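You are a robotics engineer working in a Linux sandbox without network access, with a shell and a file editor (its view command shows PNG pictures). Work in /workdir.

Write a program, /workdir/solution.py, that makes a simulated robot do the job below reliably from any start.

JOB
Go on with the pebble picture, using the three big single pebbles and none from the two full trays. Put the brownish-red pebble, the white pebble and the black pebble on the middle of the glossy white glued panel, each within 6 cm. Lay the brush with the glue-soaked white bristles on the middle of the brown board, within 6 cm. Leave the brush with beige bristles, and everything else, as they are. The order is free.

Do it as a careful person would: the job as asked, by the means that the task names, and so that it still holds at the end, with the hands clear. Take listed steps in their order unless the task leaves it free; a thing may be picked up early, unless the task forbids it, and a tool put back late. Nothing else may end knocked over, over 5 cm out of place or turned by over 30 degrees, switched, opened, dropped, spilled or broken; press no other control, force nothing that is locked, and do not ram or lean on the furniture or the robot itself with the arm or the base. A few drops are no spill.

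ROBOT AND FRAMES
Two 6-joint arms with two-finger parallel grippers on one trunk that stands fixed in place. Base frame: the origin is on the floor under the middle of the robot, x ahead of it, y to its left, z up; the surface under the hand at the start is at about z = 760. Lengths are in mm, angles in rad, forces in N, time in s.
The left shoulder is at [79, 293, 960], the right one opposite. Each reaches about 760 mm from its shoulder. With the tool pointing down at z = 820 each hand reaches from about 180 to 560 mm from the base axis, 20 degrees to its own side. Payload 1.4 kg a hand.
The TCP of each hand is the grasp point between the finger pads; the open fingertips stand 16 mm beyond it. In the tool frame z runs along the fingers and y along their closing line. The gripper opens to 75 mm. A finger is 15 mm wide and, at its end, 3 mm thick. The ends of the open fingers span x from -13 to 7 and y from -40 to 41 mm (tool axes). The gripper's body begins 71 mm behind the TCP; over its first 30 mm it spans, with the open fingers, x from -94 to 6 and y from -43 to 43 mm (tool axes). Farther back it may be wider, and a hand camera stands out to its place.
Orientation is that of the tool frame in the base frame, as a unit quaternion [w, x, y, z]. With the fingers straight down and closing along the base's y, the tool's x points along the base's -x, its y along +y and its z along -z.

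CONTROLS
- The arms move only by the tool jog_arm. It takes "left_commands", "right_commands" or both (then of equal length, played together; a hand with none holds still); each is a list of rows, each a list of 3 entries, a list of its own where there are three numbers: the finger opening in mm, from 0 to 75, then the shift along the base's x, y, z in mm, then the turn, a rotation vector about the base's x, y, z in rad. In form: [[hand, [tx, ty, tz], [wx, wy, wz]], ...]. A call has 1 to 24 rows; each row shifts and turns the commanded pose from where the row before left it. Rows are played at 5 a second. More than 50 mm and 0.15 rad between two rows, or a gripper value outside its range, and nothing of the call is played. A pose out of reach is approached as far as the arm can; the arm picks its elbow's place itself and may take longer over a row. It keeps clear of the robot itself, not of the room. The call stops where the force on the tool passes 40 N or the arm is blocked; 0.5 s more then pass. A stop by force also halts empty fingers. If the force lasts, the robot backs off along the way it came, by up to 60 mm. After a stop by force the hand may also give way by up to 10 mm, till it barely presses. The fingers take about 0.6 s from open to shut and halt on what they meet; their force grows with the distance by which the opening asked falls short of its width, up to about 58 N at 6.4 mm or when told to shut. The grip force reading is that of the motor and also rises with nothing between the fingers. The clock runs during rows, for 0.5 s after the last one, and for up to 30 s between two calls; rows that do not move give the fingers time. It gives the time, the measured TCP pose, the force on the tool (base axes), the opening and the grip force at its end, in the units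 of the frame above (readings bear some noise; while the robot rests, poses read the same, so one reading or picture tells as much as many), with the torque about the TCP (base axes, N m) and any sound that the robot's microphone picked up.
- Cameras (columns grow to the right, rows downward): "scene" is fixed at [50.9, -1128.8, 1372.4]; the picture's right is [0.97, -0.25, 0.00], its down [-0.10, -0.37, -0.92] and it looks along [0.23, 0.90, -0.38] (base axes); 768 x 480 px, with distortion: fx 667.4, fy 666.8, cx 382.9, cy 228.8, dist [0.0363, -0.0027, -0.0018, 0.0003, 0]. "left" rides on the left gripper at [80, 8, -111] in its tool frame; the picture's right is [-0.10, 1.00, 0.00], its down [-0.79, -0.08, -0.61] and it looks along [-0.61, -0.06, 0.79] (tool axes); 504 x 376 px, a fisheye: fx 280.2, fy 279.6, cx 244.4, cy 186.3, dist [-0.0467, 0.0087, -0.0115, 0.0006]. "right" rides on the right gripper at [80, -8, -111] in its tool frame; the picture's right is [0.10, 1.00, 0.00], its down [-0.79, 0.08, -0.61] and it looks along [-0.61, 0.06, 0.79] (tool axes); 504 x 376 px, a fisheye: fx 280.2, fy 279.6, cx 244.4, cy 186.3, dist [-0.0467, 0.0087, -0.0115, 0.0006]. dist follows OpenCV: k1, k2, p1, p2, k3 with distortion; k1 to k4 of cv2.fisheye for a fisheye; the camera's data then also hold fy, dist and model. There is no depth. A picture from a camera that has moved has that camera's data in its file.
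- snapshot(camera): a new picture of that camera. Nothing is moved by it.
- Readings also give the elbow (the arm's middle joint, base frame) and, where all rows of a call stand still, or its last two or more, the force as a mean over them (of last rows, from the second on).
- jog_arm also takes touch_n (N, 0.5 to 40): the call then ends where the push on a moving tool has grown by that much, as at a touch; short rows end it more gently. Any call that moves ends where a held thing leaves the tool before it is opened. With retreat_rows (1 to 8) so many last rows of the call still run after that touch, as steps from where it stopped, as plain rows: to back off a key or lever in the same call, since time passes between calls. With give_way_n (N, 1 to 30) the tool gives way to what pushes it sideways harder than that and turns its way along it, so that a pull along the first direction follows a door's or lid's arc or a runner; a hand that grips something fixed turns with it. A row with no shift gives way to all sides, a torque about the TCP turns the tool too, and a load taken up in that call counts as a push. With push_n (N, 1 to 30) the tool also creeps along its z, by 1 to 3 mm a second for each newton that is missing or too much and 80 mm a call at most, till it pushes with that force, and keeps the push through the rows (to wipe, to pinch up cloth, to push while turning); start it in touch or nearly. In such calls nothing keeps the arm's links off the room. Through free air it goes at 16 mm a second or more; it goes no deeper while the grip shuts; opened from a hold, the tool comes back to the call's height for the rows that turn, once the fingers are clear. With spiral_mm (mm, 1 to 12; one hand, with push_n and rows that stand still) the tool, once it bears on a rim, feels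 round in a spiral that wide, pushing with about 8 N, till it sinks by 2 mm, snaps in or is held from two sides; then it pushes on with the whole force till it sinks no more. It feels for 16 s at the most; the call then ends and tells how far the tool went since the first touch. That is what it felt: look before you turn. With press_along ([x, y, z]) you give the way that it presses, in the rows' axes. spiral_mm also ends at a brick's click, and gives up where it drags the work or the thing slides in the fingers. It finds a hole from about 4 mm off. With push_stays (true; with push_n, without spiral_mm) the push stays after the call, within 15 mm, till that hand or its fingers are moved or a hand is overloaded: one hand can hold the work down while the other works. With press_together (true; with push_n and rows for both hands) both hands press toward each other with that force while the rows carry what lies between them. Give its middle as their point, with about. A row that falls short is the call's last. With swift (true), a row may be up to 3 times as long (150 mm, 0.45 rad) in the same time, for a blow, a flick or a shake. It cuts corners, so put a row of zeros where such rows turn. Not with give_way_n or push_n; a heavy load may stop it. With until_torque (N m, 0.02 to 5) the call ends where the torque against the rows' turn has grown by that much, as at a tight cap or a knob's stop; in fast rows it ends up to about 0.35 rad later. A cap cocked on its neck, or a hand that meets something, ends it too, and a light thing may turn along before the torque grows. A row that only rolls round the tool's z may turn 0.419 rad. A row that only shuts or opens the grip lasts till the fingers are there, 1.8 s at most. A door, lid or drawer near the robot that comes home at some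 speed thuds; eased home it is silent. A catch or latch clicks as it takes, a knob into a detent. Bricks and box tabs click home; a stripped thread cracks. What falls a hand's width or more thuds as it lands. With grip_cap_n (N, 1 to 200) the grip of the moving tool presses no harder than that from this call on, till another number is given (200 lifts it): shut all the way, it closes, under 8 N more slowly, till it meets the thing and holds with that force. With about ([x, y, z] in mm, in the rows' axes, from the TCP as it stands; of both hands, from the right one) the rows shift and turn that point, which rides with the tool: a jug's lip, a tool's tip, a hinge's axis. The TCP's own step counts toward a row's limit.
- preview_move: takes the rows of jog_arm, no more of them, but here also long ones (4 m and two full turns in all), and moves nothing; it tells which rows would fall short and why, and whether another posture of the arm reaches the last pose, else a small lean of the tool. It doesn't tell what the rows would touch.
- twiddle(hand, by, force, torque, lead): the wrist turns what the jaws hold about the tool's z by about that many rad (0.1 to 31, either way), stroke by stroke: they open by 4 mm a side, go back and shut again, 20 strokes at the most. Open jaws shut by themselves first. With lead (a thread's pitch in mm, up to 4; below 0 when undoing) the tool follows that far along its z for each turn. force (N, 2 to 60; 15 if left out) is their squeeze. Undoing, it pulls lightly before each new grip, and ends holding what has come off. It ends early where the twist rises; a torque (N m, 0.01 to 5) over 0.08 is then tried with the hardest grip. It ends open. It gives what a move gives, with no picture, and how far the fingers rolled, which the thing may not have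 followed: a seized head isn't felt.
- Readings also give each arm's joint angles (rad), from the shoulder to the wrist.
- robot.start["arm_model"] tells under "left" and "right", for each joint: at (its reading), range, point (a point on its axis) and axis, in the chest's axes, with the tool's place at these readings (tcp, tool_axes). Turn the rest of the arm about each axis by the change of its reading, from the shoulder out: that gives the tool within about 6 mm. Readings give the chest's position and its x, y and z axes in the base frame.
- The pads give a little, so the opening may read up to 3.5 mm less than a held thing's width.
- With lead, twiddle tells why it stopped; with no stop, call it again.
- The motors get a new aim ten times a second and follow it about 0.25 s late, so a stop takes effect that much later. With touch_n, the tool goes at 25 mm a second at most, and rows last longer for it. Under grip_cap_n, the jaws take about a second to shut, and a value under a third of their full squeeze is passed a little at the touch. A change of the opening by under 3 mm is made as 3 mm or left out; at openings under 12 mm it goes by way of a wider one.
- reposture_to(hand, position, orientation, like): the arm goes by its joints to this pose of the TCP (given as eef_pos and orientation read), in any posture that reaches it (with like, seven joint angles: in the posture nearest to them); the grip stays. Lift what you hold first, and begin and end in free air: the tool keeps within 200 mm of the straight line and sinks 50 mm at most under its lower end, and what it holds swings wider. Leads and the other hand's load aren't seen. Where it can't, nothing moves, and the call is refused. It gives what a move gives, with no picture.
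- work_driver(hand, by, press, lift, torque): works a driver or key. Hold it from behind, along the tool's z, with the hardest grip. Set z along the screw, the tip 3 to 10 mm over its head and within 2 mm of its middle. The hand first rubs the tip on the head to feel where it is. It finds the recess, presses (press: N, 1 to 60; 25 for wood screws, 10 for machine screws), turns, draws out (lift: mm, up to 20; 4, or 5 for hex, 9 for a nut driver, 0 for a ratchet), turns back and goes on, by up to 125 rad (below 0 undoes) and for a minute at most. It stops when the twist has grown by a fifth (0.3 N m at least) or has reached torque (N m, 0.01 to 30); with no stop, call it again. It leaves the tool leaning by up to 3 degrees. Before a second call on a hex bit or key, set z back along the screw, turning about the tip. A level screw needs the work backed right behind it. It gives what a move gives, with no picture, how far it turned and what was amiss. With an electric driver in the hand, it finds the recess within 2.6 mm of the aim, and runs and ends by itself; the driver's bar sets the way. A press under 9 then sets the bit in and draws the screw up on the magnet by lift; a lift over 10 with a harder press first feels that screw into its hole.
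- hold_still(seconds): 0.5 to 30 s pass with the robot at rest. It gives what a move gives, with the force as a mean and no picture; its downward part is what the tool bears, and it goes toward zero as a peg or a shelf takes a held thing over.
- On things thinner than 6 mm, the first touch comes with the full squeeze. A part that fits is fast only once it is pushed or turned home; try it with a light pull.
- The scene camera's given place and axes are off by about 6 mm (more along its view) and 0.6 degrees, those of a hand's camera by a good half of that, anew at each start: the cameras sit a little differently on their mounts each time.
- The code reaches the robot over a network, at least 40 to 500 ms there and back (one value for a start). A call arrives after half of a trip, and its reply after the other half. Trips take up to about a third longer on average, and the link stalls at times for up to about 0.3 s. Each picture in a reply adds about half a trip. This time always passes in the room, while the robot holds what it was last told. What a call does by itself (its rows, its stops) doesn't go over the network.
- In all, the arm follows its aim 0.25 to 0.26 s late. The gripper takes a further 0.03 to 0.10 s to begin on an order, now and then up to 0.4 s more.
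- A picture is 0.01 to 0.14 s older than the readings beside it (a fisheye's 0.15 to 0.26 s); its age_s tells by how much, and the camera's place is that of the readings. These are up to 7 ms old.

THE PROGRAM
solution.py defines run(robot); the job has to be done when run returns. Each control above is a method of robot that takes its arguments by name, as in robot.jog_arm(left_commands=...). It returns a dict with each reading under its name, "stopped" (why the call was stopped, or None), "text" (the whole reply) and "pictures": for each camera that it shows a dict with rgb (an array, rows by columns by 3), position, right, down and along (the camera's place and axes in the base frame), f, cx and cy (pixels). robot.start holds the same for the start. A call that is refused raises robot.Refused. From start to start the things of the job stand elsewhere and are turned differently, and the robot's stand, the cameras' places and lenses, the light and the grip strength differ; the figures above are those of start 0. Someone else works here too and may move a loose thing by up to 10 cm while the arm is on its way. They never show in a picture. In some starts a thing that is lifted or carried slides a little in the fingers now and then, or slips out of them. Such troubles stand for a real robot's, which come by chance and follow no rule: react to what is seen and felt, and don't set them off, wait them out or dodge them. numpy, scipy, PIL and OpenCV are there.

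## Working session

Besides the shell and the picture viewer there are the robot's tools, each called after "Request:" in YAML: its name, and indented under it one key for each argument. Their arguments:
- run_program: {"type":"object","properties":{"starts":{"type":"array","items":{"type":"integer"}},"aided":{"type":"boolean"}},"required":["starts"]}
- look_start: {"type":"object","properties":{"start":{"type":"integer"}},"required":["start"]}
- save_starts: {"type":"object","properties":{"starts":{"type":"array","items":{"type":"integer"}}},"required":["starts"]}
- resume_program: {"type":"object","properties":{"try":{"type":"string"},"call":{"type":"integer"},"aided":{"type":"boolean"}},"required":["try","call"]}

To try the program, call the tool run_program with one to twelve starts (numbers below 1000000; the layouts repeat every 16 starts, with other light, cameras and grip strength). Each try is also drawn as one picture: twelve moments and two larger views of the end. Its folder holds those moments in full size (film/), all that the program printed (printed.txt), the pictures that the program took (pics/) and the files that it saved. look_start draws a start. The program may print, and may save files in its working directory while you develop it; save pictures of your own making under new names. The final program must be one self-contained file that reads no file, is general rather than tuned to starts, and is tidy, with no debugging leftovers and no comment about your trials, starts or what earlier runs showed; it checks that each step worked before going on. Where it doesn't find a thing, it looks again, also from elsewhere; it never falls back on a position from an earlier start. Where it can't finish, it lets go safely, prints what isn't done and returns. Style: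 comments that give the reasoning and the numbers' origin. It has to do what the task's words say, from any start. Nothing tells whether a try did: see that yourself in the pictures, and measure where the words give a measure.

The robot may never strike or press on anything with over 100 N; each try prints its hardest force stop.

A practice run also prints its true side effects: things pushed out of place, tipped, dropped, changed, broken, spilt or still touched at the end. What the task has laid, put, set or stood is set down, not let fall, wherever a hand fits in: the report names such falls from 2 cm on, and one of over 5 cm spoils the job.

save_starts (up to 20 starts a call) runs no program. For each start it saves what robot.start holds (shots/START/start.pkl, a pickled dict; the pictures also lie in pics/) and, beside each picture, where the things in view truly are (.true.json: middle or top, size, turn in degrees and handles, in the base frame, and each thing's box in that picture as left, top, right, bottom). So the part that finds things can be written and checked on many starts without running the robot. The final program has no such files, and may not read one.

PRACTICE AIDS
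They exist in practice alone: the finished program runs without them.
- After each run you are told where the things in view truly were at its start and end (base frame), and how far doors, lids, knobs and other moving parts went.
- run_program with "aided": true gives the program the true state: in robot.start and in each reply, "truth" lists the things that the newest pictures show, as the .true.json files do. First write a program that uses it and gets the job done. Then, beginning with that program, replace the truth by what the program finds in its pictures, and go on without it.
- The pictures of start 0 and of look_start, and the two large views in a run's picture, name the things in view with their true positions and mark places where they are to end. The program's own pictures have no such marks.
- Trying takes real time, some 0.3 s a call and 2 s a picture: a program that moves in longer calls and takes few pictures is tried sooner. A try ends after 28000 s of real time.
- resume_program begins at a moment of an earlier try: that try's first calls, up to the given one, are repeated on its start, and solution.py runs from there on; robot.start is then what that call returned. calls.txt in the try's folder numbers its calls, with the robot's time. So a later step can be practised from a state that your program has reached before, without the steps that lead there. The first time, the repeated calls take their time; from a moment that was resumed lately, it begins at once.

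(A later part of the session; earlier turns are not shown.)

Request:
run_program:
  starts: [1000,1001,1002,1003,1004,1005,1006,1007]

```text
start 1000: the program ran to its end; ended at 335 s after 291 calls; force stops 0; side effects: none; picture: runs/024_start1000/film.png
truly, at the start (base frame, mm): large veined round pebble middle [236.0, -129.0, 768.0], turned 102.0 degrees; glued panel top [569.0, -93.0, 768.0], turned 172.0 degrees; large chipped pebble middle [254.0, 51.0, 767.0], turned 132.0 degrees; large veined round pebble middle [262.0, -289.0, 766.0], turned 149.0 degrees; glue brush middle [327.0, 173.0, 764.0], turned -90.0 degrees; brown board top [523.0, 161.0, 768.0], turned 96.0 degrees; small long pebble middle [400.0, -328.0, 766.0], turned -166.0 degrees; painted board middle [528.0, 161.0, 764.0], turned 96.0 degrees; small veined angular pebble middle [415.0, -330.0, 767.0], turned 22.0 degrees; veined round pebble middle [391.0, -340.0, 767.0], turned 66.0 degrees; chipped pebble middle [406.0, -340.0, 768.0], turned 111.0 degrees; large angular pebble middle [429.0, -341.0, 771.0], turned -136.0 degrees; round pebble middle [400.0, -356.0, 769.0], turned -29.0 degrees; long pebble middle [452.0, -330.0, 767.0], turned 14.0 degrees; long pebble middle [468.0, -329.0, 766.0], turned -156.0 degrees; veined angular pebble middle [418.0, -364.0, 767.0], turned 40.0 degrees
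truly, at the end (base frame, mm): large veined round pebble middle [571.0, -59.0, 777.0], turned 34.0 degrees; glued panel top [569.0, -93.0, 768.0], turned 172.0 degrees; large chipped pebble middle [590.0, -106.0, 776.0], turned 42.0 degrees; large veined round pebble middle [540.0, -109.0, 774.0], turned -161.0 degrees; glue brush middle [518.0, 157.0, 772.0], turned 29.0 degrees; brown board top [523.0, 161.0, 768.0], turned 96.0 degrees; round pebble middle [395.0, -424.0, 770.0], turned 125.0 degrees; speckled round pebble middle [400.0, -405.0, 767.0], turned 147.0 degrees; small veined round pebble middle [399.0, -387.0, 767.0], turned -80.0 degrees; speckled round pebble middle [399.0, -373.0, 767.0], turned -142.0 degrees; speckled round pebble middle [397.0, -446.0, 768.0], turned -159.0 degrees; round pebble middle [400.0, -356.0, 769.0], turned -29.0 degrees; paint brush middle [385.0, 449.0, 764.0], turned 88.0 degrees; veined round pebble middle [391.0, -340.0, 767.0], turned 66.0 degrees; speckled round pebble middle [415.0, -394.0, 770.0], turned -163.0 degrees; round pebble middle [415.0, -415.0, 768.0], turned -149.0 degrees

start 1001: the program ran to its end; ended at 362 s after 301 calls; force stops 0; side effects: none; picture: runs/024_start1001/film.png
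truly, at the start (base frame, mm): large veined round pebble middle [370.0, -12.0, 768.0], turned 108.0 degrees; glued panel top [578.0, -97.0, 768.0], turned 99.0 degrees; large chipped pebble middle [291.0, 118.0, 767.0], turned -54.0 degrees; large veined round pebble middle [254.0, -46.0, 766.0], turned 157.0 degrees; glue brush middle [307.0, 199.0, 764.0], turned -155.0 degrees; brown board top [597.0, 131.0, 768.0], turned 11.0 degrees; veined round pebble middle [391.0, -290.0, 767.0], turned 66.0 degrees; chipped pebble middle [406.0, -290.0, 768.0], turned 111.0 degrees; round pebble middle [400.0, -306.0, 769.0], turned -29.0 degrees; large angular pebble middle [429.0, -291.0, 771.0], turned -136.0 degrees; long pebble middle [452.0, -280.0, 767.0], turned 14.0 degrees; veined angular pebble middle [419.0, -314.0, 767.0], turned 40.0 degrees; speckled round pebble middle [400.0, -323.0, 767.0], turned -142.0 degrees; angular pebble middle [447.0, -300.0, 768.0], turned 112.0 degrees; angular pebble middle [437.0, -315.0, 769.0], turned -60.0 degrees; speckled chipped pebble middle [463.0, -293.0, 768.0], turned 171.0 degrees
truly, at the end (base frame, mm): large veined round pebble middle [576.0, -71.0, 777.0], turned 31.0 degrees; glued panel top [578.0, -97.0, 768.0], turned 99.0 degrees; large chipped pebble middle [597.0, -116.0, 776.0], turned -151.0 degrees; large veined round pebble middle [545.0, -108.0, 774.0], turned -160.0 degrees; glue brush middle [589.0, 118.0, 772.0], turned 57.0 degrees; brown board top [597.0, 131.0, 768.0], turned 11.0 degrees; round pebble middle [395.0, -374.0, 770.0], turned 125.0 degrees; speckled round pebble middle [397.0, -396.0, 768.0], turned -159.0 degrees; large long pebble middle [392.0, -431.0, 768.0], turned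 97.0 degrees; large angular pebble middle [408.0, -417.0, 770.0], turned 99.0 degrees; speckled round pebble middle [400.0, -355.0, 767.0], turned 147.0 degrees; large long pebble middle [395.0, -458.0, 768.0], turned -49.0 degrees; long pebble middle [413.0, -382.0, 767.0], turned -131.0 degrees; small veined round pebble middle [399.0, -337.0, 767.0], turned -80.0 degrees; round pebble middle [406.0, -449.0, 767.0], turned -37.0 degrees; round pebble middle [418.0, -397.0, 768.0], turned -108.0 degrees

start 1002: the program ran to its end; ended at 360 s after 313 calls; force stops 0; side effects: none; picture: runs/024_start1002/film.png
truly, at the start (base frame, mm): large veined round pebble middle [332.0, 17.0, 768.0], turned 5.0 degrees; glued panel top [611.0, -77.0, 768.0], turned 98.0 degrees; large chipped pebble middle [203.0, -15.0, 767.0], turned 130.0 degrees; large veined round pebble middle [356.0, -258.0, 766.0], turned 112.0 degrees; glue brush middle [283.0, 262.0, 764.0], turned -18.0 degrees; brown board top [619.0, 189.0, 768.0], turned 8.0 degrees; paper sheet middle [550.0, -50.0, 760.0], its own corners [[402.0, 55.0, 760.0], [402.0, -155.0, 761.0], [698.0, -155.0, 760.0], [698.0, 55.0, 760.0]], 100% lying open; chipped pebble middle [406.0, -340.0, 768.0], turned 111.0 degrees; large angular pebble middle [429.0, -341.0, 771.0], turned -136.0 degrees; round pebble middle [400.0, -356.0, 769.0], turned -29.0 degrees; veined angular pebble middle [419.0, -364.0, 767.0], turned 40.0 degrees; angular pebble middle [447.0, -350.0, 768.0], turned 112.0 degrees; speckled chipped pebble middle [463.0, -343.0, 768.0], turned 171.0 degrees; speckled round pebble middle [400.0, -373.0, 767.0], turned -142.0 degrees; angular pebble middle [437.0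, -365.0, 769.0], turned -60.0 degrees; long pebble middle [480.0, -338.0, 767.0], turned 101.0 degrees
truly, at the end (base frame, mm): large veined round pebble middle [617.0, -48.0, 777.0], turned 21.0 degrees; glued panel top [611.0, -77.0, 768.0], turned 98.0 degrees; large chipped pebble middle [639.0, -99.0, 776.0], turned 143.0 degrees; large veined round pebble middle [583.0, -93.0, 774.0], turned -158.0 degrees; glue brush middle [617.0, 183.0, 772.0], turned 96.0 degrees; brown board top [619.0, 189.0, 768.0], turned 8.0 degrees; round pebble middle [395.0, -424.0, 770.0], turned 125.0 degrees; speckled round pebble middle [400.0, -405.0, 767.0], turned 147.0 degrees; small veined round pebble middle [399.0, -387.0, 767.0], turned -80.0 degrees; speckled round pebble middle [400.0, -373.0, 767.0], turned -142.0 degrees; speckled round pebble middle [397.0, -446.0, 768.0], turned -159.0 degrees; round pebble middle [400.0, -356.0, 769.0], turned -29.0 degrees; paint brush middle [385.0, 449.0, 764.0], turned 88.0 degrees; veined round pebble middle [391.0, -340.0, 767.0], turned 66.0 degrees; speckled round pebble middle [415.0, -394.0, 770.0], turned -163.0 degrees; round pebble middle [415.0, -415.0, 768.0], turned -149.0 degrees

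start 1003: the program ran to its end; ended at 331 s after 291 calls; force stops 0; side effects: none; picture: runs/024_start1003/film.png
truly, at the start (base frame, mm): large veined round pebble middle [314.0, -81.0, 768.0], turned -39.0 degrees; glued panel top [533.0, -57.0, 768.0], turned -96.0 degrees; large chipped pebble middle [257.0, 140.0, 767.0], turned -117.0 degrees; large veined round pebble middle [201.0, -250.0, 766.0], turned -164.0 degrees; glue brush middle [266.0, 241.0, 764.0], turned -33.0 degrees; brown board top [593.0, 180.0, 768.0], turned 177.0 degrees; glued panel middle [533.0, -54.0, 764.0], turned -96.0 degrees; veined round pebble middle [391.0, -340.0, 767.0], turned 66.0 degrees; chipped pebble middle [406.0, -340.0, 768.0], turned 111.0 degrees; paper sheet middle [550.0, -50.0, 760.0], its own corners [[402.0, 55.0, 760.0], [401.0, -155.0, 761.0], [698.0, -155.0, 761.0], [699.0, 55.0, 760.0]], 100% lying open; large angular pebble middle [429.0, -341.0, 771.0], turned -136.0 degrees; long pebble middle [452.0, -330.0, 767.0], turned 14.0 degrees; round pebble middle [400.0, -356.0, 769.0], turned -29.0 degrees; speckled chipped pebble middle [463.0, -343.0, 768.0], turned 171.0 degrees; angular pebble middle [447.0, -350.0, 768.0], turned 112.0 degrees; small veined round pebble middle [389.0, -364.0, 766.0], turned -67.0 degrees
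truly, at the end (base frame, mm): large veined round pebble middle [535.0, -27.0, 777.0], turned 27.0 degrees; glued panel top [533.0, -57.0, 768.0], turned -96.0 degrees; large chipped pebble middle [562.0, -71.0, 776.0], turned -162.0 degrees; large veined round pebble middle [509.0, -71.0, 774.0], turned -153.0 degrees; glue brush middle [589.0, 179.0, 772.0], turned -115.0 degrees; brown board top [593.0, 180.0, 768.0], turned 177.0 degrees; round pebble middle [395.0, -424.0, 770.0], turned 125.0 degrees; speckled round pebble middle [400.0, -405.0, 767.0], turned 147.0 degrees; paint brush middle [385.0, 449.0, 764.0], turned 88.0 degrees; speckled round pebble middle [399.0, -373.0, 767.0], turned -142.0 degrees; round pebble middle [400.0, -356.0, 769.0], turned -29.0 degrees; speckled round pebble middle [397.0, -446.0, 768.0], turned -159.0 degrees; veined round pebble middle [391.0, -340.0, 767.0], turned 66.0 degrees; speckled round pebble middle [415.0, -394.0, 770.0], turned -163.0 degrees; round pebble middle [415.0, -415.0, 768.0], turned -149.0 degrees; long pebble middle [413.0, -433.0, 767.0], turned -131.0 degrees

start 1004: the program ran to its end; ended at 336 s after 290 calls; force stops 0; side effects: none; picture: runs/024_start1004/film.png
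truly, at the start (base frame, mm): large veined round pebble middle [295.0, -35.0, 768.0], turned 72.0 degrees; glued panel top [588.0, -95.0, 768.0], turned 85.0 degrees; large chipped pebble middle [355.0, 6.0, 767.0], turned -36.0 degrees; large veined round pebble middle [244.0, -197.0, 766.0], turned -168.0 degrees; glue brush middle [209.0, 229.0, 764.0], turned -83.0 degrees; brown board top [475.0, 168.0, 768.0], turned 7.0 degrees; painted board middle [476.0, 163.0, 764.0], turned 7.0 degrees; chipped pebble middle [406.0, -340.0, 768.0], turned 111.0 degrees; round pebble middle [400.0, -356.0, 769.0], turned -29.0 degrees; large angular pebble middle [429.0, -341.0, 771.0], turned -136.0 degrees; veined angular pebble middle [418.0, -364.0, 767.0], turned 40.0 degrees; speckled round pebble middle [399.0, -373.0, 767.0], turned -142.0 degrees; angular pebble middle [447.0, -350.0, 768.0], turned 112.0 degrees; speckled chipped pebble middle [463.0, -343.0, 768.0], turned 171.0 degrees; angular pebble middle [437.0, -365.0, 769.0], turned -60.0 degrees; speckled long pebble middle [412.0, -379.0, 766.0], turned 34.0 degrees
truly, at the end (base frame, mm): large veined round pebble middle [590.0, -67.0, 777.0], turned 17.0 degrees; glued panel top [588.0, -95.0, 768.0], turned 85.0 degrees; large chipped pebble middle [611.0, -116.0, 776.0], turned 31.0 degrees; large veined round pebble middle [554.0, -107.0, 774.0], turned -156.0 degrees; glue brush middle [473.0, 178.0, 772.0], turned -91.0 degrees; brown board top [475.0, 168.0, 768.0], turned 7.0 degrees; round pebble middle [395.0, -424.0, 770.0], turned 125.0 degrees; speckled round pebble middle [400.0, -405.0, 767.0], turned 147.0 degrees; small veined round pebble middle [399.0, -387.0, 767.0],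 turned -80.0 degrees; speckled round pebble middle [399.0, -373.0, 767.0], turned -142.0 degrees; speckled round pebble middle [397.0, -446.0, 768.0], turned -159.0 degrees; paint brush middle [385.0, 449.0, 764.0], turned 88.0 degrees; round pebble middle [400.0, -356.0, 769.0], turned -29.0 degrees; speckled round pebble middle [415.0, -394.0, 770.0], turned -163.0 degrees; veined round pebble middle [391.0, -340.0, 767.0], turned 66.0 degrees; round pebble middle [415.0, -415.0, 768.0], turned -149.0 degrees

start 1005: the program ran to its end; ended at 386 s after 317 calls; force stops 0; side effects: none; picture: runs/024_start1005/film.png
truly, at the start (base frame, mm): large veined round pebble middle [260.0, 29.0, 768.0], turned -78.0 degrees; glued panel top [539.0, -84.0, 768.0], turned -93.0 degrees; large chipped pebble middle [348.0, -9.0, 767.0], turned -135.0 degrees; large veined round pebble middle [218.0, -88.0, 766.0], turned 63.0 degrees; glue brush middle [274.0, 295.0, 764.0], turned 134.0 degrees; brown board top [610.0, 212.0, 768.0], turned -104.0 degrees; small long pebble middle [400.0, -278.0, 766.0], turned -166.0 degrees; veined round pebble middle [391.0, -290.0, 767.0], turned 66.0 degrees; small veined angular pebble middle [415.0, -280.0, 767.0], turned 22.0 degrees; chipped pebble middle [406.0, -290.0, 768.0], turned 111.0 degrees; large angular pebble middle [429.0, -291.0, 771.0], turned -136.0 degrees; round pebble middle [400.0, -306.0, 769.0], turned -29.0 degrees; long pebble middle [452.0, -280.0, 767.0], turned 14.0 degrees; small veined round pebble middle [390.0, -314.0, 766.0], turned -67.0 degrees; veined angular pebble middle [419.0, -314.0, 767.0], turned 40.0 degrees; long pebble middle [468.0, -279.0, 766.0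], turned -156.0 degrees
truly, at the end (base frame, mm): large veined round pebble middle [542.0, -52.0, 777.0], turned -157.0 degrees; glued panel top [539.0, -84.0, 768.0], turned -93.0 degrees; large chipped pebble middle [566.0, -101.0, 776.0], turned -160.0 degrees; large veined round pebble middle [518.0, -90.0, 774.0], turned 37.0 degrees; glue brush middle [605.0, 210.0, 772.0], turned 66.0 degrees; brown board top [610.0, 212.0, 768.0], turned -104.0 degrees; round pebble middle [395.0, -374.0, 770.0], turned 125.0 degrees; speckled round pebble middle [397.0, -396.0, 768.0], turned -159.0 degrees; large long pebble middle [392.0, -431.0, 768.0], turned 97.0 degrees; small chipped pebble middle [390.0, -345.0, 766.0], turned -116.0 degrees; large angular pebble middle [407.0, -417.0, 770.0], turned 99.0 degrees; speckled round pebble middle [400.0, -355.0, 767.0], turned 147.0 degrees; large long pebble middle [395.0, -458.0, 768.0], turned -49.0 degrees; small veined round pebble middle [399.0, -337.0, 767.0], turned -80.0 degrees; long pebble middle [413.0, -383.0, 767.0], turned -131.0 degrees; round pebble middle [418.0, -397.0, 768.0], turned -108.0 degrees

start 1006: the program ran to its end; ended at 331 s after 288 calls; force stops 0; side effects: none; picture: runs/024_start1006/film.png
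truly, at the start (base frame, mm): large veined round pebble middle [269.0, -47.0, 768.0], turned 44.0 degrees; glued panel top [487.0, -98.0, 768.0], turned -64.0 degrees; large chipped pebble middle [327.0, 91.0, 767.0], turned -117.0 degrees; large veined round pebble middle [273.0, -224.0, 766.0], turned -144.0 degrees; glue brush middle [226.0, 269.0, 764.0], turned -122.0 degrees; brown board top [505.0, 154.0, 768.0], turned -174.0 degrees; painted board middle [504.0, 159.0, 764.0], turned -174.0 degrees; glued panel middle [486.0, -95.0, 764.0], turned -64.0 degrees; paint brush middle [385.0, 449.0, 764.0], turned 88.0 degrees; bare panel middle [515.0, 400.0, 764.0], turned -88.0 degrees; small long pebble middle [400.0, -328.0, 766.0], turned -166.0 degrees; veined round pebble middle [391.0, -340.0, 767.0], turned 66.0 degrees; small veined angular pebble middle [415.0, -330.0, 767.0], turned 22.0 degrees; chipped pebble middle [406.0, -340.0, 768.0], turned 111.0 degrees; large angular pebble middle [429.0, -341.0, 771.0], turned -136.0 degrees; round pebble middle [400.0, -356.0, 769.0], turned -29.0 degrees
truly, at the end (base frame, mm): large veined round pebble middle [489.0, -65.0, 777.0], turned 21.0 degrees; glued panel top [487.0, -98.0, 768.0], turned -64.0 degrees; large chipped pebble middle [506.0, -105.0, 776.0], turned -100.0 degrees; large veined round pebble middle [465.0, -109.0, 774.0], turned -157.0 degrees; glue brush middle [508.0, 162.0, 772.0], turned -108.0 degrees; brown board top [505.0, 154.0, 768.0], turned -174.0 degrees; round pebble middle [395.0, -424.0, 770.0], turned 125.0 degrees; speckled round pebble middle [400.0, -405.0, 767.0], turned 147.0 degrees; small veined round pebble middle [399.0, -387.0, 767.0], turned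 -80.0 degrees; speckled round pebble middle [399.0, -373.0, 767.0], turned -142.0 degrees; speckled round pebble middle [397.0, -446.0, 768.0], turned -159.0 degrees; round pebble middle [400.0, -356.0, 769.0], turned -29.0 degrees; veined round pebble middle [391.0, -340.0, 767.0], turned 66.0 degrees; speckled round pebble middle [415.0, -394.0, 770.0], turned -163.0 degrees; paint brush middle [385.0, 449.0, 764.0], turned 88.0 degrees; round pebble middle [415.0, -415.0, 768.0], turned -149.0 degrees

start 1007: the program ran to its end; ended at 403 s after 293 calls; force stops 0; side effects: none; picture: runs/024_start1007/film.png
truly, at the start (base frame, mm): large veined round pebble middle [395.0, -220.0, 768.0], turned 115.0 degrees; glued panel top [548.0, -125.0, 768.0], turned -13.0 degrees; large chipped pebble middle [375.0, 25.0, 767.0], turned 126.0 degrees; large veined round pebble middle [414.0, -284.0, 766.0], turned 53.0 degrees; glue brush middle [334.0, 189.0, 764.0], turned 40.0 degrees; brown board top [543.0, 112.0, 768.0], turned 73.0 degrees; chipped pebble middle [456.0, -390.0, 768.0], turned 111.0 degrees; glued panel middle [545.0, -124.0, 764.0], turned -13.0 degrees; painted board middle [548.0, 110.0, 764.0], turned 73.0 degrees; round pebble middle [450.0, -406.0, 769.0], turned -29.0 degrees; large angular pebble middle [479.0, -391.0, 771.0], turned -136.0 degrees; veined angular pebble middle [468.0, -414.0, 767.0], turned 40.0 degrees; speckled round pebble middle [449.0, -423.0, 767.0], turned -142.0 degrees; angular pebble middle [496.0, -400.0, 768.0], turned 112.0 degrees; angular pebble middle [487.0, -415.0, 769.0], turned -60.0 degrees; speckled chipped pebble middle [513.0, -393.0, 768.0], turned 171.0 degrees
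truly, at the end (base frame, mm): large veined round pebble middle [558.0, -100.0, 777.0], turned -165.0 degrees; glued panel top [548.0, -125.0, 768.0], turned -13.0 degrees; large chipped pebble middle [575.0, -139.0, 776.0], turned 57.0 degrees; large veined round pebble middle [528.0, -134.0, 774.0], turned 19.0 degrees; glue brush middle [542.0, 111.0, 772.0], turned -112.0 degrees; brown board top [543.0, 112.0, 768.0], turned 73.0 degrees; paint brush middle [435.0, 399.0, 764.0], turned 88.0 degrees; round pebble middle [450.0, -406.0, 769.0], turned -29.0 degrees; speckled round pebble middle [449.0, -423.0, 767.0], turned -142.0 degrees; chipped pebble middle [456.0, -390.0, 768.0], turned 111.0 degrees; speckled round pebble middle [450.0, -455.0, 767.0], turned 147.0 degrees; round pebble middle [445.0, -474.0, 770.0], turned 125.0 degrees; speckled round pebble middle [465.0, -444.0, 770.0], turned -163.0 degrees; veined angular pebble middle [468.0, -414.0, 767.0], turned 40.0 degrees; large angular pebble middle [479.0, -391.0, 771.0], turned -136.0 degrees; round pebble middle [465.0, -465.0, 768.0], turned -149.0 degrees
```

Request:
run_program:
  starts: [1008,1009,1010,1011,1012,1013,1014,1015]

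```text
start 1008: the program ran to its end; ended at 356 s after 294 calls; force stops 0; side effects: none; picture: runs/025_start1008/film.png
truly, at the start (base frame, mm): large veined round pebble middle [320.0, -117.0, 768.0], turned -68.0 degrees; glued panel top [521.0, -152.0, 768.0], turned 137.0 degrees; large chipped pebble middle [227.0, 85.0, 767.0], turned -111.0 degrees; large veined round pebble middle [240.0, -167.0, 766.0], turned 148.0 degrees; glue brush middle [299.0, 225.0, 764.0], turned 142.0 degrees; brown board top [488.0, 144.0, 768.0], turned 8.0 degrees; painted board middle [489.0, 139.0, 764.0], turned 8.0 degrees; paint brush middle [385.0, 399.0, 764.0], turned 88.0 degrees; bare panel middle [515.0, 350.0, 764.0], turned -88.0 degrees; glued panel middle [523.0, -154.0, 764.0], turned 137.0 degrees; paper sheet middle [550.0, -100.0, 760.0], its own corners [[402.0, 5.0, 760.0], [401.0, -205.0, 761.0], [698.0, -205.0, 761.0], [699.0, 5.0, 760.0]], 100% lying open; small long pebble middle [400.0, -378.0, 766.0], turned -166.0 degrees; small veined angular pebble middle [415.0, -380.0, 767.0], turned 22.0 degrees; veined round pebble middle [391.0, -390.0, 767.0], turned 66.0 degrees; chipped pebble middle [406.0, -390.0, 768.0], turned 111.0 degrees; large angular pebble middle [429.0, -391.0, 771.0], turned -136.0 degrees
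truly, at the end (base frame, mm): large veined round pebble middle [532.0, -123.0, 777.0], turned -164.0 degrees; glued panel top [521.0, -152.0, 768.0], turned 137.0 degrees; large chipped pebble middle [548.0, -170.0, 776.0], turned 164.0 degrees; large veined round pebble middle [499.0, -159.0, 774.0], turned -146.0 degrees; glue brush middle [494.0, 142.0, 772.0], turned 145.0 degrees; brown board top [488.0, 144.0, 768.0], turned 8.0 degrees; paint brush middle [385.0, 399.0, 764.0], turned 88.0 degrees; veined round pebble middle [391.0, -390.0, 767.0], turned 66.0 degrees; small veined round pebble middle [389.0, -414.0, 766.0], turned -67.0 degrees; round pebble middle [400.0, -406.0, 769.0], turned -29.0 degrees; speckled round pebble middle [399.0, -423.0, 767.0], turned -142.0 degrees; small chipped pebble middle [390.0, -445.0, 766.0], turned -116.0 degrees; small long pebble middle [400.0, -378.0, 766.0], turned -166.0 degrees; chipped pebble middle [406.0, -390.0, 768.0], turned 111.0 degrees; small veined round pebble middle [399.0, -437.0, 767.0], turned -80.0 degrees; speckled round pebble middle [400.0, -455.0, 767.0], turned 147.0 degrees

start 1009: the program ran to its end; ended at 349 s after 292 calls; force stops 0; side effects: none; picture: runs/025_start1009/film.png
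truly, at the start (base frame, mm): large veined round pebble middle [360.0, -96.0, 768.0], turned -125.0 degrees; glued panel top [571.0, -136.0, 768.0], turned -28.0 degrees; large chipped pebble middle [341.0, 18.0, 767.0], turned 102.0 degrees; large veined round pebble middle [244.0, -175.0, 766.0], turned -154.0 degrees; glue brush middle [295.0, 247.0, 764.0], turned 87.0 degrees; brown board top [536.0, 138.0, 768.0], turned -103.0 degrees; paper sheet middle [550.0, -100.0, 760.0], its own corners [[402.0, 5.0, 760.0], [401.0, -205.0, 761.0], [698.0, -205.0, 761.0], [699.0, 5.0, 760.0]], 100% lying open; painted board middle [531.0, 139.0, 764.0], turned -103.0 degrees; glued panel middle [568.0, -135.0, 764.0], turned -28.0 degrees; veined round pebble middle [391.0, -390.0, 767.0], turned 66.0 degrees; chipped pebble middle [406.0, -390.0, 768.0], turned 111.0 degrees; large angular pebble middle [429.0, -391.0, 771.0], turned -136.0 degrees; round pebble middle [400.0, -406.0, 769.0], turned -29.0 degrees; angular pebble middle [446.0, -400.0, 768.0], turned 112.0 degrees; veined angular pebble middle [418.0, -414.0, 767.0], turned 40.0 degrees; speckled chipped pebble middle [463.0, -393.0, 768.0], turned 171.0 degrees
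truly, at the end (base frame, mm): large veined round pebble middle [581.0, -106.0, 777.0], turned -170.0 degrees; glued panel top [571.0, -136.0, 768.0], turned -28.0 degrees; large chipped pebble middle [596.0, -155.0, 776.0], turned 40.0 degrees; large veined round pebble middle [541.0, -143.0, 774.0], turned -163.0 degrees; glue brush middle [539.0, 133.0, 772.0], turned 86.0 degrees; brown board top [536.0, 138.0, 768.0], turned -103.0 degrees; paint brush middle [385.0, 399.0, 764.0], turned 88.0 degrees; veined round pebble middle [391.0, -390.0, 767.0], turned 66.0 degrees; round pebble middle [400.0, -406.0, 769.0], turned -29.0 degrees; speckled round pebble middle [399.0, -423.0, 767.0], turned -142.0 degrees; chipped pebble middle [406.0, -390.0, 768.0], turned 111.0 degrees; small veined round pebble middle [399.0, -437.0, 767.0], turned -80.0 degrees; speckled round pebble middle [400.0, -455.0, 767.0], turned 147.0 degrees; round pebble middle [395.0, -474.0, 770.0], turned 125.0 degrees; veined angular pebble middle [418.0, -414.0, 767.0], turned 40.0 degrees; speckled round pebble middle [415.0, -444.0, 770.0], turned -163.0 degrees

start 1010: the program ran to its end; ended at 845 s after 573 calls; force stops 0; side effects: none; picture: runs/025_start1010/film.png
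truly, at the start (base frame, mm): large veined round pebble middle [250.0, -9.0, 768.0], turned -140.0 degrees; glued panel top [482.0, -98.0, 768.0], turned 135.0 degrees; large chipped pebble middle [305.0, 12.0, 767.0], turned -134.0 degrees; large veined round pebble middle [182.0, -146.0, 766.0], turned 53.0 degrees; glue brush middle [241.0, 160.0, 764.0], turned -110.0 degrees; brown board top [559.0, 167.0, 768.0], turned -101.0 degrees; painted board middle [554.0, 168.0, 764.0], turned -101.0 degrees; glued panel middle [484.0, -100.0, 764.0], turned 135.0 degrees; veined round pebble middle [391.0, -340.0, 767.0], turned 66.0 degrees; chipped pebble middle [406.0, -340.0, 768.0], turned 111.0 degrees; paper sheet middle [550.0, -50.0, 760.0], its own corners [[402.0, 55.0, 760.0], [401.0, -155.0, 760.0], [698.0, -155.0, 761.0], [699.0, 55.0, 760.0]], 100% lying open; large angular pebble middle [429.0, -341.0, 771.0], turned -136.0 degrees; round pebble middle [400.0, -356.0, 769.0], turned -29.0 degrees; bare panel middle [515.0, 400.0, 764.0], turned -88.0 degrees; paint brush middle [385.0, 449.0, 764.0], turned 88.0 degrees; veined angular pebble middle [418.0, -364.0, 767.0], turned 40.0 degrees
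truly, at the end (base frame, mm): large veined round pebble middle [484.0, -69.0, 777.0], turned -165.0 degrees; glued panel top [482.0, -98.0, 768.0], turned 135.0 degrees; large chipped pebble middle [513.0, -113.0, 776.0], turned -145.0 degrees; large veined round pebble middle [163.0, -154.0, 766.0], turned -5.0 degrees; glue brush middle [544.0, 168.0, 772.0], turned -15.0 degrees; brown board top [559.0, 167.0, 768.0], turned -101.0 degrees; round pebble middle [395.0, -424.0, 770.0], turned 125.0 degrees; small veined round pebble middle [399.0, -387.0, 767.0], turned -80.0 degrees; speckled round pebble middle [400.0, -405.0, 767.0], turned 147.0 degrees; speckled round pebble middle [399.0, -373.0, 767.0], turned -142.0 degrees; paint brush middle [385.0, 449.0, 764.0], turned 88.0 degrees; round pebble middle [400.0, -356.0, 769.0], turned -29.0 degrees; speckled round pebble middle [397.0, -446.0, 768.0], turned -159.0 degrees; veined round pebble middle [391.0, -340.0, 767.0], turned 66.0 degrees; speckled round pebble middle [415.0, -394.0, 770.0], turned -163.0 degrees; round pebble middle [415.0, -415.0, 768.0], turned -149.0 degrees
Not done: the black pebble was not seen on the middle of the glued panel.

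start 1011: the program ran to its end; ended at 347 s after 292 calls; force stops 0; side effects: none; picture: runs/025_start1011/film.png
truly, at the start (base frame, mm): large veined round pebble middle [313.0, -28.0, 768.0], turned -154.0 degrees; glued panel top [495.0, -122.0, 768.0], turned -36.0 degrees; large chipped pebble middle [356.0, 56.0, 767.0], turned -1.0 degrees; large veined round pebble middle [226.0, -119.0, 766.0], turned 99.0 degrees; glue brush middle [291.0, 308.0, 764.0], turned 93.0 degrees; brown board top [493.0, 148.0, 768.0], turned 96.0 degrees; glued panel middle [493.0, -120.0, 764.0], turned -36.0 degrees; small veined angular pebble middle [415.0, -330.0, 767.0], turned 22.0 degrees; veined round pebble middle [391.0, -340.0, 767.0], turned 66.0 degrees; chipped pebble middle [406.0, -340.0, 768.0], turned 111.0 degrees; paper sheet middle [550.0, -50.0, 760.0], its own corners [[402.0, 55.0, 760.0], [401.0, -155.0, 760.0], [698.0, -155.0, 761.0], [699.0, 55.0, 760.0]], 100% lying open; large angular pebble middle [429.0, -341.0, 771.0], turned -136.0 degrees; long pebble middle [452.0, -330.0, 767.0], turned 14.0 degrees; round pebble middle [400.0, -356.0, 769.0], turned -29.0 degrees; speckled chipped pebble middle [463.0, -343.0, 768.0], turned 171.0 degrees; angular pebble middle [447.0, -350.0, 768.0], turned 112.0 degrees
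truly, at the end (base frame, mm): large veined round pebble middle [503.0, -93.0, 777.0], turned -171.0 degrees; glued panel top [495.0, -122.0, 768.0], turned -36.0 degrees; large chipped pebble middle [519.0, -142.0, 776.0], turned 77.0 degrees; large veined round pebble middle [470.0, -129.0, 774.0], turned 42.0 degrees; glue brush middle [492.0, 138.0, 772.0], turned 86.0 degrees; brown board top [493.0, 148.0, 768.0], turned 96.0 degrees; round pebble middle [395.0, -424.0, 770.0], turned 125.0 degrees; paint brush middle [385.0, 449.0, 764.0], turned 88.0 degrees; speckled round pebble middle [400.0, -405.0, 767.0], turned 147.0 degrees; small veined round pebble middle [399.0, -387.0, 767.0], turned -80.0 degrees; speckled round pebble middle [399.0, -373.0, 767.0], turned -142.0 degrees; speckled round pebble middle [397.0, -446.0, 768.0], turned -159.0 degrees; round pebble middle [400.0, -356.0, 769.0], turned -29.0 degrees; speckled round pebble middle [415.0, -394.0, 770.0], turned -163.0 degrees; round pebble middle [415.0, -415.0, 768.0], turned -149.0 degrees; speckled long pebble middle [412.0, -379.0, 766.0], turned 34.0 degrees

start 1012: the program ran to its end; ended at 388 s after 297 calls; force stops 0; side effects: none; picture: runs/025_start1012/film.png
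truly, at the start (base frame, mm): large veined round pebble middle [281.0, -29.0, 768.0], turned 102.0 degrees; glued panel top [602.0, -125.0, 768.0], turned -95.0 degrees; large chipped pebble middle [372.0, -37.0, 767.0], turned 102.0 degrees; large veined round pebble middle [252.0, -158.0, 766.0], turned -155.0 degrees; glue brush middle [409.0, 162.0, 764.0], turned 57.0 degrees; brown board top [627.0, 127.0, 768.0], turned 114.0 degrees; glued panel middle [602.0, -122.0, 764.0], turned -95.0 degrees; paper sheet middle [600.0, -100.0, 760.0], its own corners [[452.0, 5.0, 760.0], [451.0, -205.0, 761.0], [748.0, -205.0, 761.0], [749.0, 5.0, 760.0]], 100% lying open; veined round pebble middle [441.0, -390.0, 767.0], turned 66.0 degrees; chipped pebble middle [456.0, -390.0, 768.0], turned 111.0 degrees; large angular pebble middle [479.0, -391.0, 771.0], turned -136.0 degrees; round pebble middle [450.0, -406.0, 769.0], turned -29.0 degrees; angular pebble middle [496.0, -400.0, 768.0], turned 112.0 degrees; veined angular pebble middle [468.0, -414.0, 767.0], turned 40.0 degrees; speckled chipped pebble middle [513.0, -393.0, 768.0], turned 171.0 degrees; speckled round pebble middle [449.0, -423.0, 767.0], turned -142.0 degrees
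truly, at the end (base frame, mm): large veined round pebble middle [611.0, -97.0, 777.0], turned 14.0 degrees; glued panel top [602.0, -125.0, 768.0], turned -95.0 degrees; large chipped pebble middle [630.0, -142.0, 776.0], turned 45.0 degrees; large veined round pebble middle [580.0, -131.0, 774.0], turned -166.0 degrees; glue brush middle [626.0, 125.0, 772.0], turned -17.0 degrees; brown board top [627.0, 127.0, 768.0], turned 114.0 degrees; paint brush middle [435.0, 399.0, 764.0], turned 88.0 degrees; round pebble middle [450.0, -406.0, 769.0], turned -29.0 degrees; small chipped pebble middle [440.0, -445.0, 766.0], turned -116.0 degrees; speckled round pebble middle [449.0, -423.0, 767.0], turned -142.0 degrees; chipped pebble middle [456.0, -390.0, 768.0], turned 111.0 degrees; speckled round pebble middle [450.0, -455.0, 767.0], turned 147.0 degrees; round pebble middle [445.0, -474.0, 770.0], turned 125.0 degrees; speckled round pebble middle [465.0, -444.0, 770.0], turned -163.0 degrees; veined angular pebble middle [468.0, -414.0, 767.0], turned 40.0 degrees; large angular pebble middle [479.0, -391.0, 771.0], turned -136.0 degrees

start 1013: the program ran to its end; ended at 359 s after 293 calls; force stops 0; side effects: none; picture: runs/025_start1013/film.png
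truly, at the start (base frame, mm): large veined round pebble middle [356.0, 7.0, 768.0], turned 126.0 degrees; glued panel top [555.0, -51.0, 768.0], turned 162.0 degrees; large chipped pebble middle [256.0, 72.0, 767.0], turned -47.0 degrees; large veined round pebble middle [391.0, -227.0, 766.0], turned 177.0 degrees; glue brush middle [278.0, 209.0, 764.0], turned 5.0 degrees; brown board top [537.0, 237.0, 768.0], turned 168.0 degrees; painted board middle [538.0, 242.0, 764.0], turned 168.0 degrees; small long pebble middle [450.0, -278.0, 766.0], turned -166.0 degrees; veined round pebble middle [441.0, -290.0, 767.0], turned 66.0 degrees; chipped pebble middle [456.0, -290.0, 768.0], turned 111.0 degrees; glued panel middle [558.0, -52.0, 764.0], turned 162.0 degrees; round pebble middle [450.0, -306.0, 769.0], turned -29.0 degrees; small veined round pebble middle [440.0, -314.0, 766.0], turned -67.0 degrees; paper sheet middle [600.0, 0.0, 760.0], its own corners [[452.0, 105.0, 760.0], [451.0, -105.0, 761.0], [748.0, -105.0, 761.0], [749.0, 105.0, 760.0]], 100% lying open; large angular pebble middle [479.0, -291.0, 771.0], turned -136.0 degrees; speckled round pebble middle [450.0, -323.0, 767.0], turned -142.0 degrees
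truly, at the end (base frame, mm): large veined round pebble middle [552.0, -18.0, 777.0], turned 27.0 degrees; glued panel top [555.0, -51.0, 768.0], turned 162.0 degrees; large chipped pebble middle [583.0, -68.0, 776.0], turned 15.0 degrees; large veined round pebble middle [528.0, -67.0, 774.0], turned -150.0 degrees; glue brush middle [537.0, 236.0, 772.0], turned -98.0 degrees; brown board top [537.0, 237.0, 768.0], turned 168.0 degrees; small veined angular pebble middle [439.0, -411.0, 767.0], turned 70.0 degrees; large long pebble middle [442.0, -431.0, 768.0], turned 97.0 degrees; round pebble middle [445.0, -374.0, 770.0], turned 125.0 degrees; speckled round pebble middle [447.0, -396.0, 768.0], turned -159.0 degrees; small chipped pebble middle [440.0, -345.0, 766.0], turned -116.0 degrees; large long pebble middle [445.0, -458.0, 768.0], turned -49.0 degrees; speckled round pebble middle [450.0, -355.0, 767.0], turned 147.0 degrees; large angular pebble middle [457.0, -417.0, 770.0], turned 99.0 degrees; small veined round pebble middle [449.0, -337.0, 767.0], turned -80.0 degrees; small veined long pebble middle [444.0, -471.0, 766.0], turned -17.0 degrees

start 1014: the program ran to its end; ended at 393 s after 318 calls; force stops 0; side effects: none; picture: runs/025_start1014/film.png
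truly, at the start (base frame, mm): large veined round pebble middle [285.0, -106.0, 768.0], turned 109.0 degrees; glued panel top [600.0, -87.0, 768.0], turned 39.0 degrees; large chipped pebble middle [229.0, 115.0, 767.0], turned -175.0 degrees; large veined round pebble middle [263.0, -201.0, 766.0], turned -154.0 degrees; glue brush middle [278.0, 260.0, 764.0], turned 159.0 degrees; brown board top [606.0, 191.0, 768.0], turned -75.0 degrees; veined round pebble middle [391.0, -340.0, 767.0], turned 66.0 degrees; chipped pebble middle [406.0, -340.0, 768.0], turned 111.0 degrees; large angular pebble middle [429.0, -341.0, 771.0], turned -136.0 degrees; paper sheet middle [550.0, -50.0, 760.0], its own corners [[402.0, 55.0, 760.0], [401.0, -155.0, 761.0], [698.0, -155.0, 760.0], [699.0, 55.0, 760.0]], 100% lying open; round pebble middle [400.0, -356.0, 769.0], turned -29.0 degrees; veined angular pebble middle [418.0, -364.0, 767.0], turned 40.0 degrees; angular pebble middle [447.0, -350.0, 768.0], turned 112.0 degrees; speckled round pebble middle [399.0, -373.0, 767.0], turned -142.0 degrees; speckled chipped pebble middle [463.0, -343.0, 768.0], turned 171.0 degrees; paint brush middle [385.0, 449.0, 764.0], turned 88.0 degrees
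truly, at the end (base frame, mm): large veined round pebble middle [605.0, -59.0, 778.0], turned 18.0 degrees; glued panel top [600.0, -87.0, 768.0], turned 39.0 degrees; large chipped pebble middle [622.0, -105.0, 776.0], turned -148.0 degrees; large veined round pebble middle [570.0, -97.0, 774.0], turned -161.0 degrees; glue brush middle [606.0, 192.0, 772.0], turned 168.0 degrees; brown board top [606.0, 191.0, 768.0], turned -75.0 degrees; round pebble middle [395.0, -424.0, 770.0], turned 125.0 degrees; speckled round pebble middle [400.0, -405.0, 767.0], turned 147.0 degrees; small veined round pebble middle [399.0, -387.0, 767.0], turned -80.0 degrees; paint brush middle [385.0, 449.0, 764.0], turned 88.0 degrees; speckled round pebble middle [399.0, -373.0, 767.0], turned -142.0 degrees; speckled round pebble middle [397.0, -446.0, 768.0], turned -159.0 degrees; round pebble middle [400.0, -356.0, 769.0], turned -29.0 degrees; veined round pebble middle [391.0, -340.0, 767.0], turned 66.0 degrees; speckled round pebble middle [415.0, -394.0, 770.0], turned -163.0 degrees; round pebble middle [415.0, -415.0, 768.0], turned -149.0 degrees

start 1015: the program ran to its end; ended at 467 s after 289 calls; force stops 0; side effects: none; picture: runs/025_start1015/film.png
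truly, at the start (base frame, mm): large veined round pebble middle [295.0, 3.0, 768.0], turned 138.0 degrees; glued panel top [562.0, -23.0, 768.0], turned -79.0 degrees; large chipped pebble middle [249.0, 117.0, 767.0], turned -59.0 degrees; large veined round pebble middle [273.0, -54.0, 766.0], turned 81.0 degrees; glue brush middle [323.0, 278.0, 764.0], turned -130.0 degrees; brown board top [547.0, 213.0, 768.0], turned -92.0 degrees; bare panel middle [515.0, 450.0, 764.0], turned -88.0 degrees; paint brush middle [385.0, 499.0, 764.0], turned 88.0 degrees; painted board middle [542.0, 213.0, 764.0], turned -92.0 degrees; paper sheet middle [550.0, 0.0, 760.0], its own corners [[402.0, 105.0, 760.0], [401.0, -105.0, 761.0], [698.0, -105.0, 761.0], [699.0, 105.0, 760.0]], 100% lying open; chipped pebble middle [406.0, -290.0, 768.0], turned 111.0 degrees; glued panel middle [561.0, -20.0, 764.0], turned -79.0 degrees; large angular pebble middle [429.0, -291.0, 771.0], turned -136.0 degrees; round pebble middle [400.0, -306.0, 769.0], turned -29.0 degrees; lid middle [680.0, 410.0, 806.0], turned -90.0 degrees; unpainted slat middle [480.0, 600.0, 764.0], turned -89.0 degrees
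truly, at the end (base frame, mm): large veined round pebble middle [557.0, 7.0, 777.0], turned 33.0 degrees; glued panel top [562.0, -23.0, 768.0], turned -79.0 degrees; large chipped pebble middle [563.0, -62.0, 776.0], turned -20.0 degrees; large veined round pebble middle [591.0, -18.0, 774.0], turned 158.0 degrees; glue brush middle [553.0, 226.0, 772.0], turned -114.0 degrees; brown board top [547.0, 213.0, 768.0], turned -92.0 degrees; round pebble middle [395.0, -374.0, 770.0], turned 125.0 degrees; speckled round pebble middle [397.0, -396.0, 768.0], turned -159.0 degrees; large long pebble middle [392.0, -431.0, 768.0], turned 97.0 degrees; large angular pebble middle [407.0, -417.0, 770.0], turned 99.0 degrees; speckled round pebble middle [400.0, -355.0, 767.0], turned 147.0 degrees; large long pebble middle [395.0, -458.0, 768.0], turned -49.0 degrees; long pebble middle [413.0, -383.0, 767.0], turned -131.0 degrees; small veined round pebble middle [399.0, -337.0, 767.0], turned -80.0 degrees; round pebble middle [406.0, -449.0, 767.0], turned -37.0 degrees; round pebble middle [418.0, -397.0, 768.0], turned -108.0 degrees
```

View /workdir/runs/025_start1010/film.png

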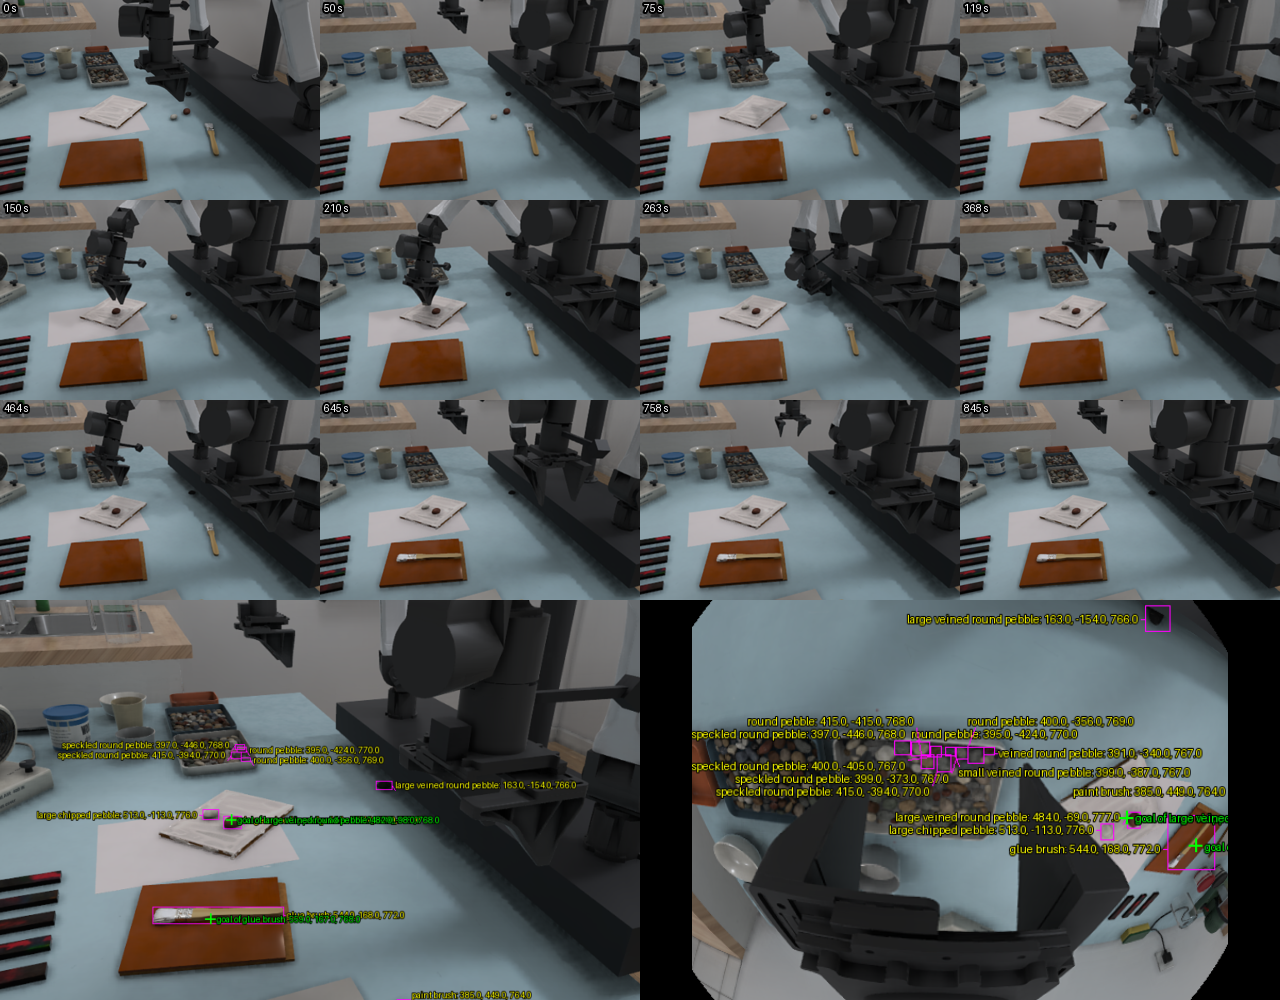

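```bash
cd /workdir/runs/025_start1010; ls . pics | head -20; ls pics | wc -l; awk '{printf "%s:%s:%s ", $1,$2,substr($4,1,1)}' calls.txt | cut -c1-4500; cp /workdir/solution.py /tmp/final_v1.py
```

```text
.:
calls.txt
film
film.png
pics
printed.txt
solution.py

pics:
000_left.json
000_left.png
000_right.json
000_right.png
000_scene.json
000_scene.png
004_left.json
004_left.png
005_left.json
005_left.png
007_left.json
454
1:3.3:j 2:8.1:j 3:8.4:s 4:8.8:s 5:11.3:j 6:11.6:s 7:12.0:s 8:14.5:j 9:14.7:s 10:15.1:s 11:20.1:j 12:20.3:s 13:20.7:s 14:23.1:j 15:23.3:s 16:23.7:s 17:28.8:j 18:29.1:s 19:29.5:s 20:34.4:j 21:34.7:s 22:35.1:s 23:50.0:j 24:54.8:j 25:55.0:s 26:55.5:s 27:58.0:j 28:58.2:s 29:58.6:s 30:61.1:j 31:61.4:s 32:61.8:s 33:66.7:j 34:67.0:s 35:67.4:s 36:69.7:j 37:69.9:s 38:70.3:s 39:75.4:j 40:75.7:s 41:76.1:s 42:81.0:j 43:81.3:s 44:81.8:s 45:94.2:j 46:94.5:s 47:94.9:s 48:98.5:j 49:98.8:s 50:99.2:s 51:100.9:j 52:101.9:j 53:102.2:p 54:103.8:j 55:104.0:s 56:104.4:s 57:105.6:j 58:106.5:j 59:107.5:j 60:108.5:j 61:109.5:j 62:110.4:j 63:111.4:j 64:112.4:j 65:113.3:j 66:114.3:j 67:115.2:j 68:116.2:j 69:117.2:j 70:118.2:j 71:119.1:j 72:120.3:j 73:121.3:j 74:122.2:j 75:123.2:j 76:124.1:j 77:125.9:j 78:127.8:j 79:128.8:j 80:130.8:j 81:134.7:j 82:135.7:j 83:136.7:j 84:137.6:j 85:138.6:j 86:139.6:j 87:140.5:j 88:141.5:j 89:142.4:j 90:143.4:j 91:144.3:j 92:146.1:j 93:147.3:j 94:148.2:j 95:150.2:j 96:151.4:j 97:152.3:j 98:153.9:j 99:154.2:s 100:154.6:s 101:157.8:j 102:158.0:s 103:158.4:s 104:162.3:j 105:162.6:s 106:163.0:s 107:164.8:j 108:165.8:j 109:166.2:p 110:167.8:j 111:168.0:s 112:168.4:s 113:169.6:j 114:170.6:j 115:171.6:j 116:172.5:j 117:173.5:j 118:174.4:j 119:175.4:j 120:176.4:j 121:177.3:j 122:178.3:j 123:179.2:j 124:180.2:j 125:181.2:j 126:182.1:j 127:183.1:j 128:184.2:j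 129:185.2:j 130:186.1:j 131:187.1:j 132:188.1:j 133:189.8:j 134:191.8:j 135:192.8:j 136:194.9:j 137:198.9:j 138:199.9:j 139:200.9:j 140:201.8:j 141:202.8:j 142:203.7:j 143:204.7:j 144:205.7:j 145:206.6:j 146:207.6:j 147:208.6:j 148:210.3:j 149:211.5:j 150:212.4:j 151:214.4:j 152:215.6:j 153:216.6:j 154:218.1:j 155:218.4:s 156:218.8:s 157:221.6:j 158:221.9:s 159:222.3:s 160:225.8:j 161:226.1:s 162:226.5:s 163:228.4:j 164:229.4:j 165:229.8:p 166:231.7:j 167:232.1:s 168:232.5:s 169:233.8:j 170:234.8:j 171:236.8:j 172:238.1:j 173:239.1:j 174:240.6:j 175:243.8:j 176:245.4:j 177:245.6:s 178:246.0:s 179:249.5:j 180:249.8:s 181:250.2:s 182:252.1:j 183:253.1:j 184:253.5:p 185:255.4:j 186:255.7:s 187:256.1:s 188:257.3:j 189:258.2:j 190:259.2:j 191:260.2:j 192:261.1:j 193:262.1:j 194:263.1:j 195:264.0:j 196:265.0:j 197:266.0:j 198:266.9:j 199:267.9:j 200:268.9:j 201:270.0:j 202:271.0:j 203:271.9:j 204:272.9:j 205:273.9:j 206:274.8:j 207:275.8:j 208:276.7:j 209:278.5:j 210:280.8:j 211:281.8:j 212:282.9:j 213:283.9:j 214:285.9:j 215:287.4:j 216:288.3:j 217:289.9:j 218:292.9:j 219:294.4:j 220:294.7:s 221:295.1:s 222:300.1:j 223:300.3:s 224:300.7:s 225:302.5:j 226:307.9:j 227:309.4:j 228:309.7:s 229:310.1:s 230:314.9:j 231:315.2:s 232:315.6:s 233:317.4:j 234:318.3:j 235:318.9:p 236:320.4:j 237:326.1:j 238:330.4:j 239:332.0:j 240:332.2:s 241:332.6:s 242:333.8:j 243:334.8:j 244:335.7:j 245:336.9:j 246:337.8:j 247:338.8:j 248:339.8:j 249:340.8:j 250:341.7:j 251:342.7:j 252:343.7:j 253:344.6:j 254:345.8:j 255:346.7:j 256:347.7:j 257:348.6:j 258:349.6:j 259:351.4:j 260:353.9:j 261:354.9:j 262:356.0:j 263:357.0:j 264:359.0:j 265:360.4:j 266:361.4:j 267:363.0:j 268:366.9:j 269:368.5:j 270:368.8:s 271:369.1:s 272:373.1:j 273:373.4:s 274:373.8:s 275:375.6:j 276:380.1:j 277:381.7:j 278:381.9:s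 279:382.4:s 280:386.2:j 281:386.5:s 282:386.9:s 283:392.8:j 284:394.8:j 285:399.6:j 286:399.8:s 287:400.2:s 288:402.8:j 289:403.0:s 290:403.4:s 291:405.9:j 292:406.2:s 293:406.6:s 294:411.5:j 295:411.8:s 296:412.2:s 297:414.5:j 298:414.8:s 299:415.2:s 300:420.3:j 301:420.6:s 302:421.0:s 303:425.9:j 304:426.1:s 305:426.5:s 306:429.2:j 307:432.8:j 308:437.4:j 309:437.6:s 310:438.0:s 311:440.6:j 312:440.8:s 313:441.2:s 314:443.8:j 315:444.0:s 316:444.4:s 317:449.4:j 318:449.6:s 319:450.0:s 320:452.4:j 321:452.6:s 322:453.0:s 323:458.2:j 324:458.4:s 325:458.9:s 326:463.8:j 327:464.0:s 328:464.4:s 329:467.1:j 330:470.7:j 331:474.1:j 332:474.4:s 333:474.8:s 334:480.1:j 335:480.4:s 336:480.8:s 337:483.1:j 338:484.1:j 339:484.5:p 340:486.7:j 341:487.0:s 342:487.4:s 343:488.7:j 344:489.7:j 345:490.6:j 346:491.6:j 347:492.6:j 348:493.6:j 349:494.5:j 350:495.5:j 351:496.4:j 352:497.4:j 353:498.4:j 354:499.5:j 355:500.5:j 356:501.4:j 357:502.4:j 358:503.4:j 359:504.3:j 360:506.1:j 361:508.0:j 362:509.0:j 363:511.0:j 364:516.0:j 365:517.0:j 366:518.0:j 367:519.0:j 368:520.0:j 369:520.9:j 370:521.9:j 371:522.8:j 372:523.8:j 373:524.8:j 374:525.7:j 375:527.5:j 376:528.7:j 377:529.6:j 378:531.6:j 379:532.8:j 380:533.7:j 381:535.7:j 382:536.0:s 383:536.4:s 384:538.6:j 385:538.9:s 386:539.3:s 387:541.4:j 388:541.7:s 389:54
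```

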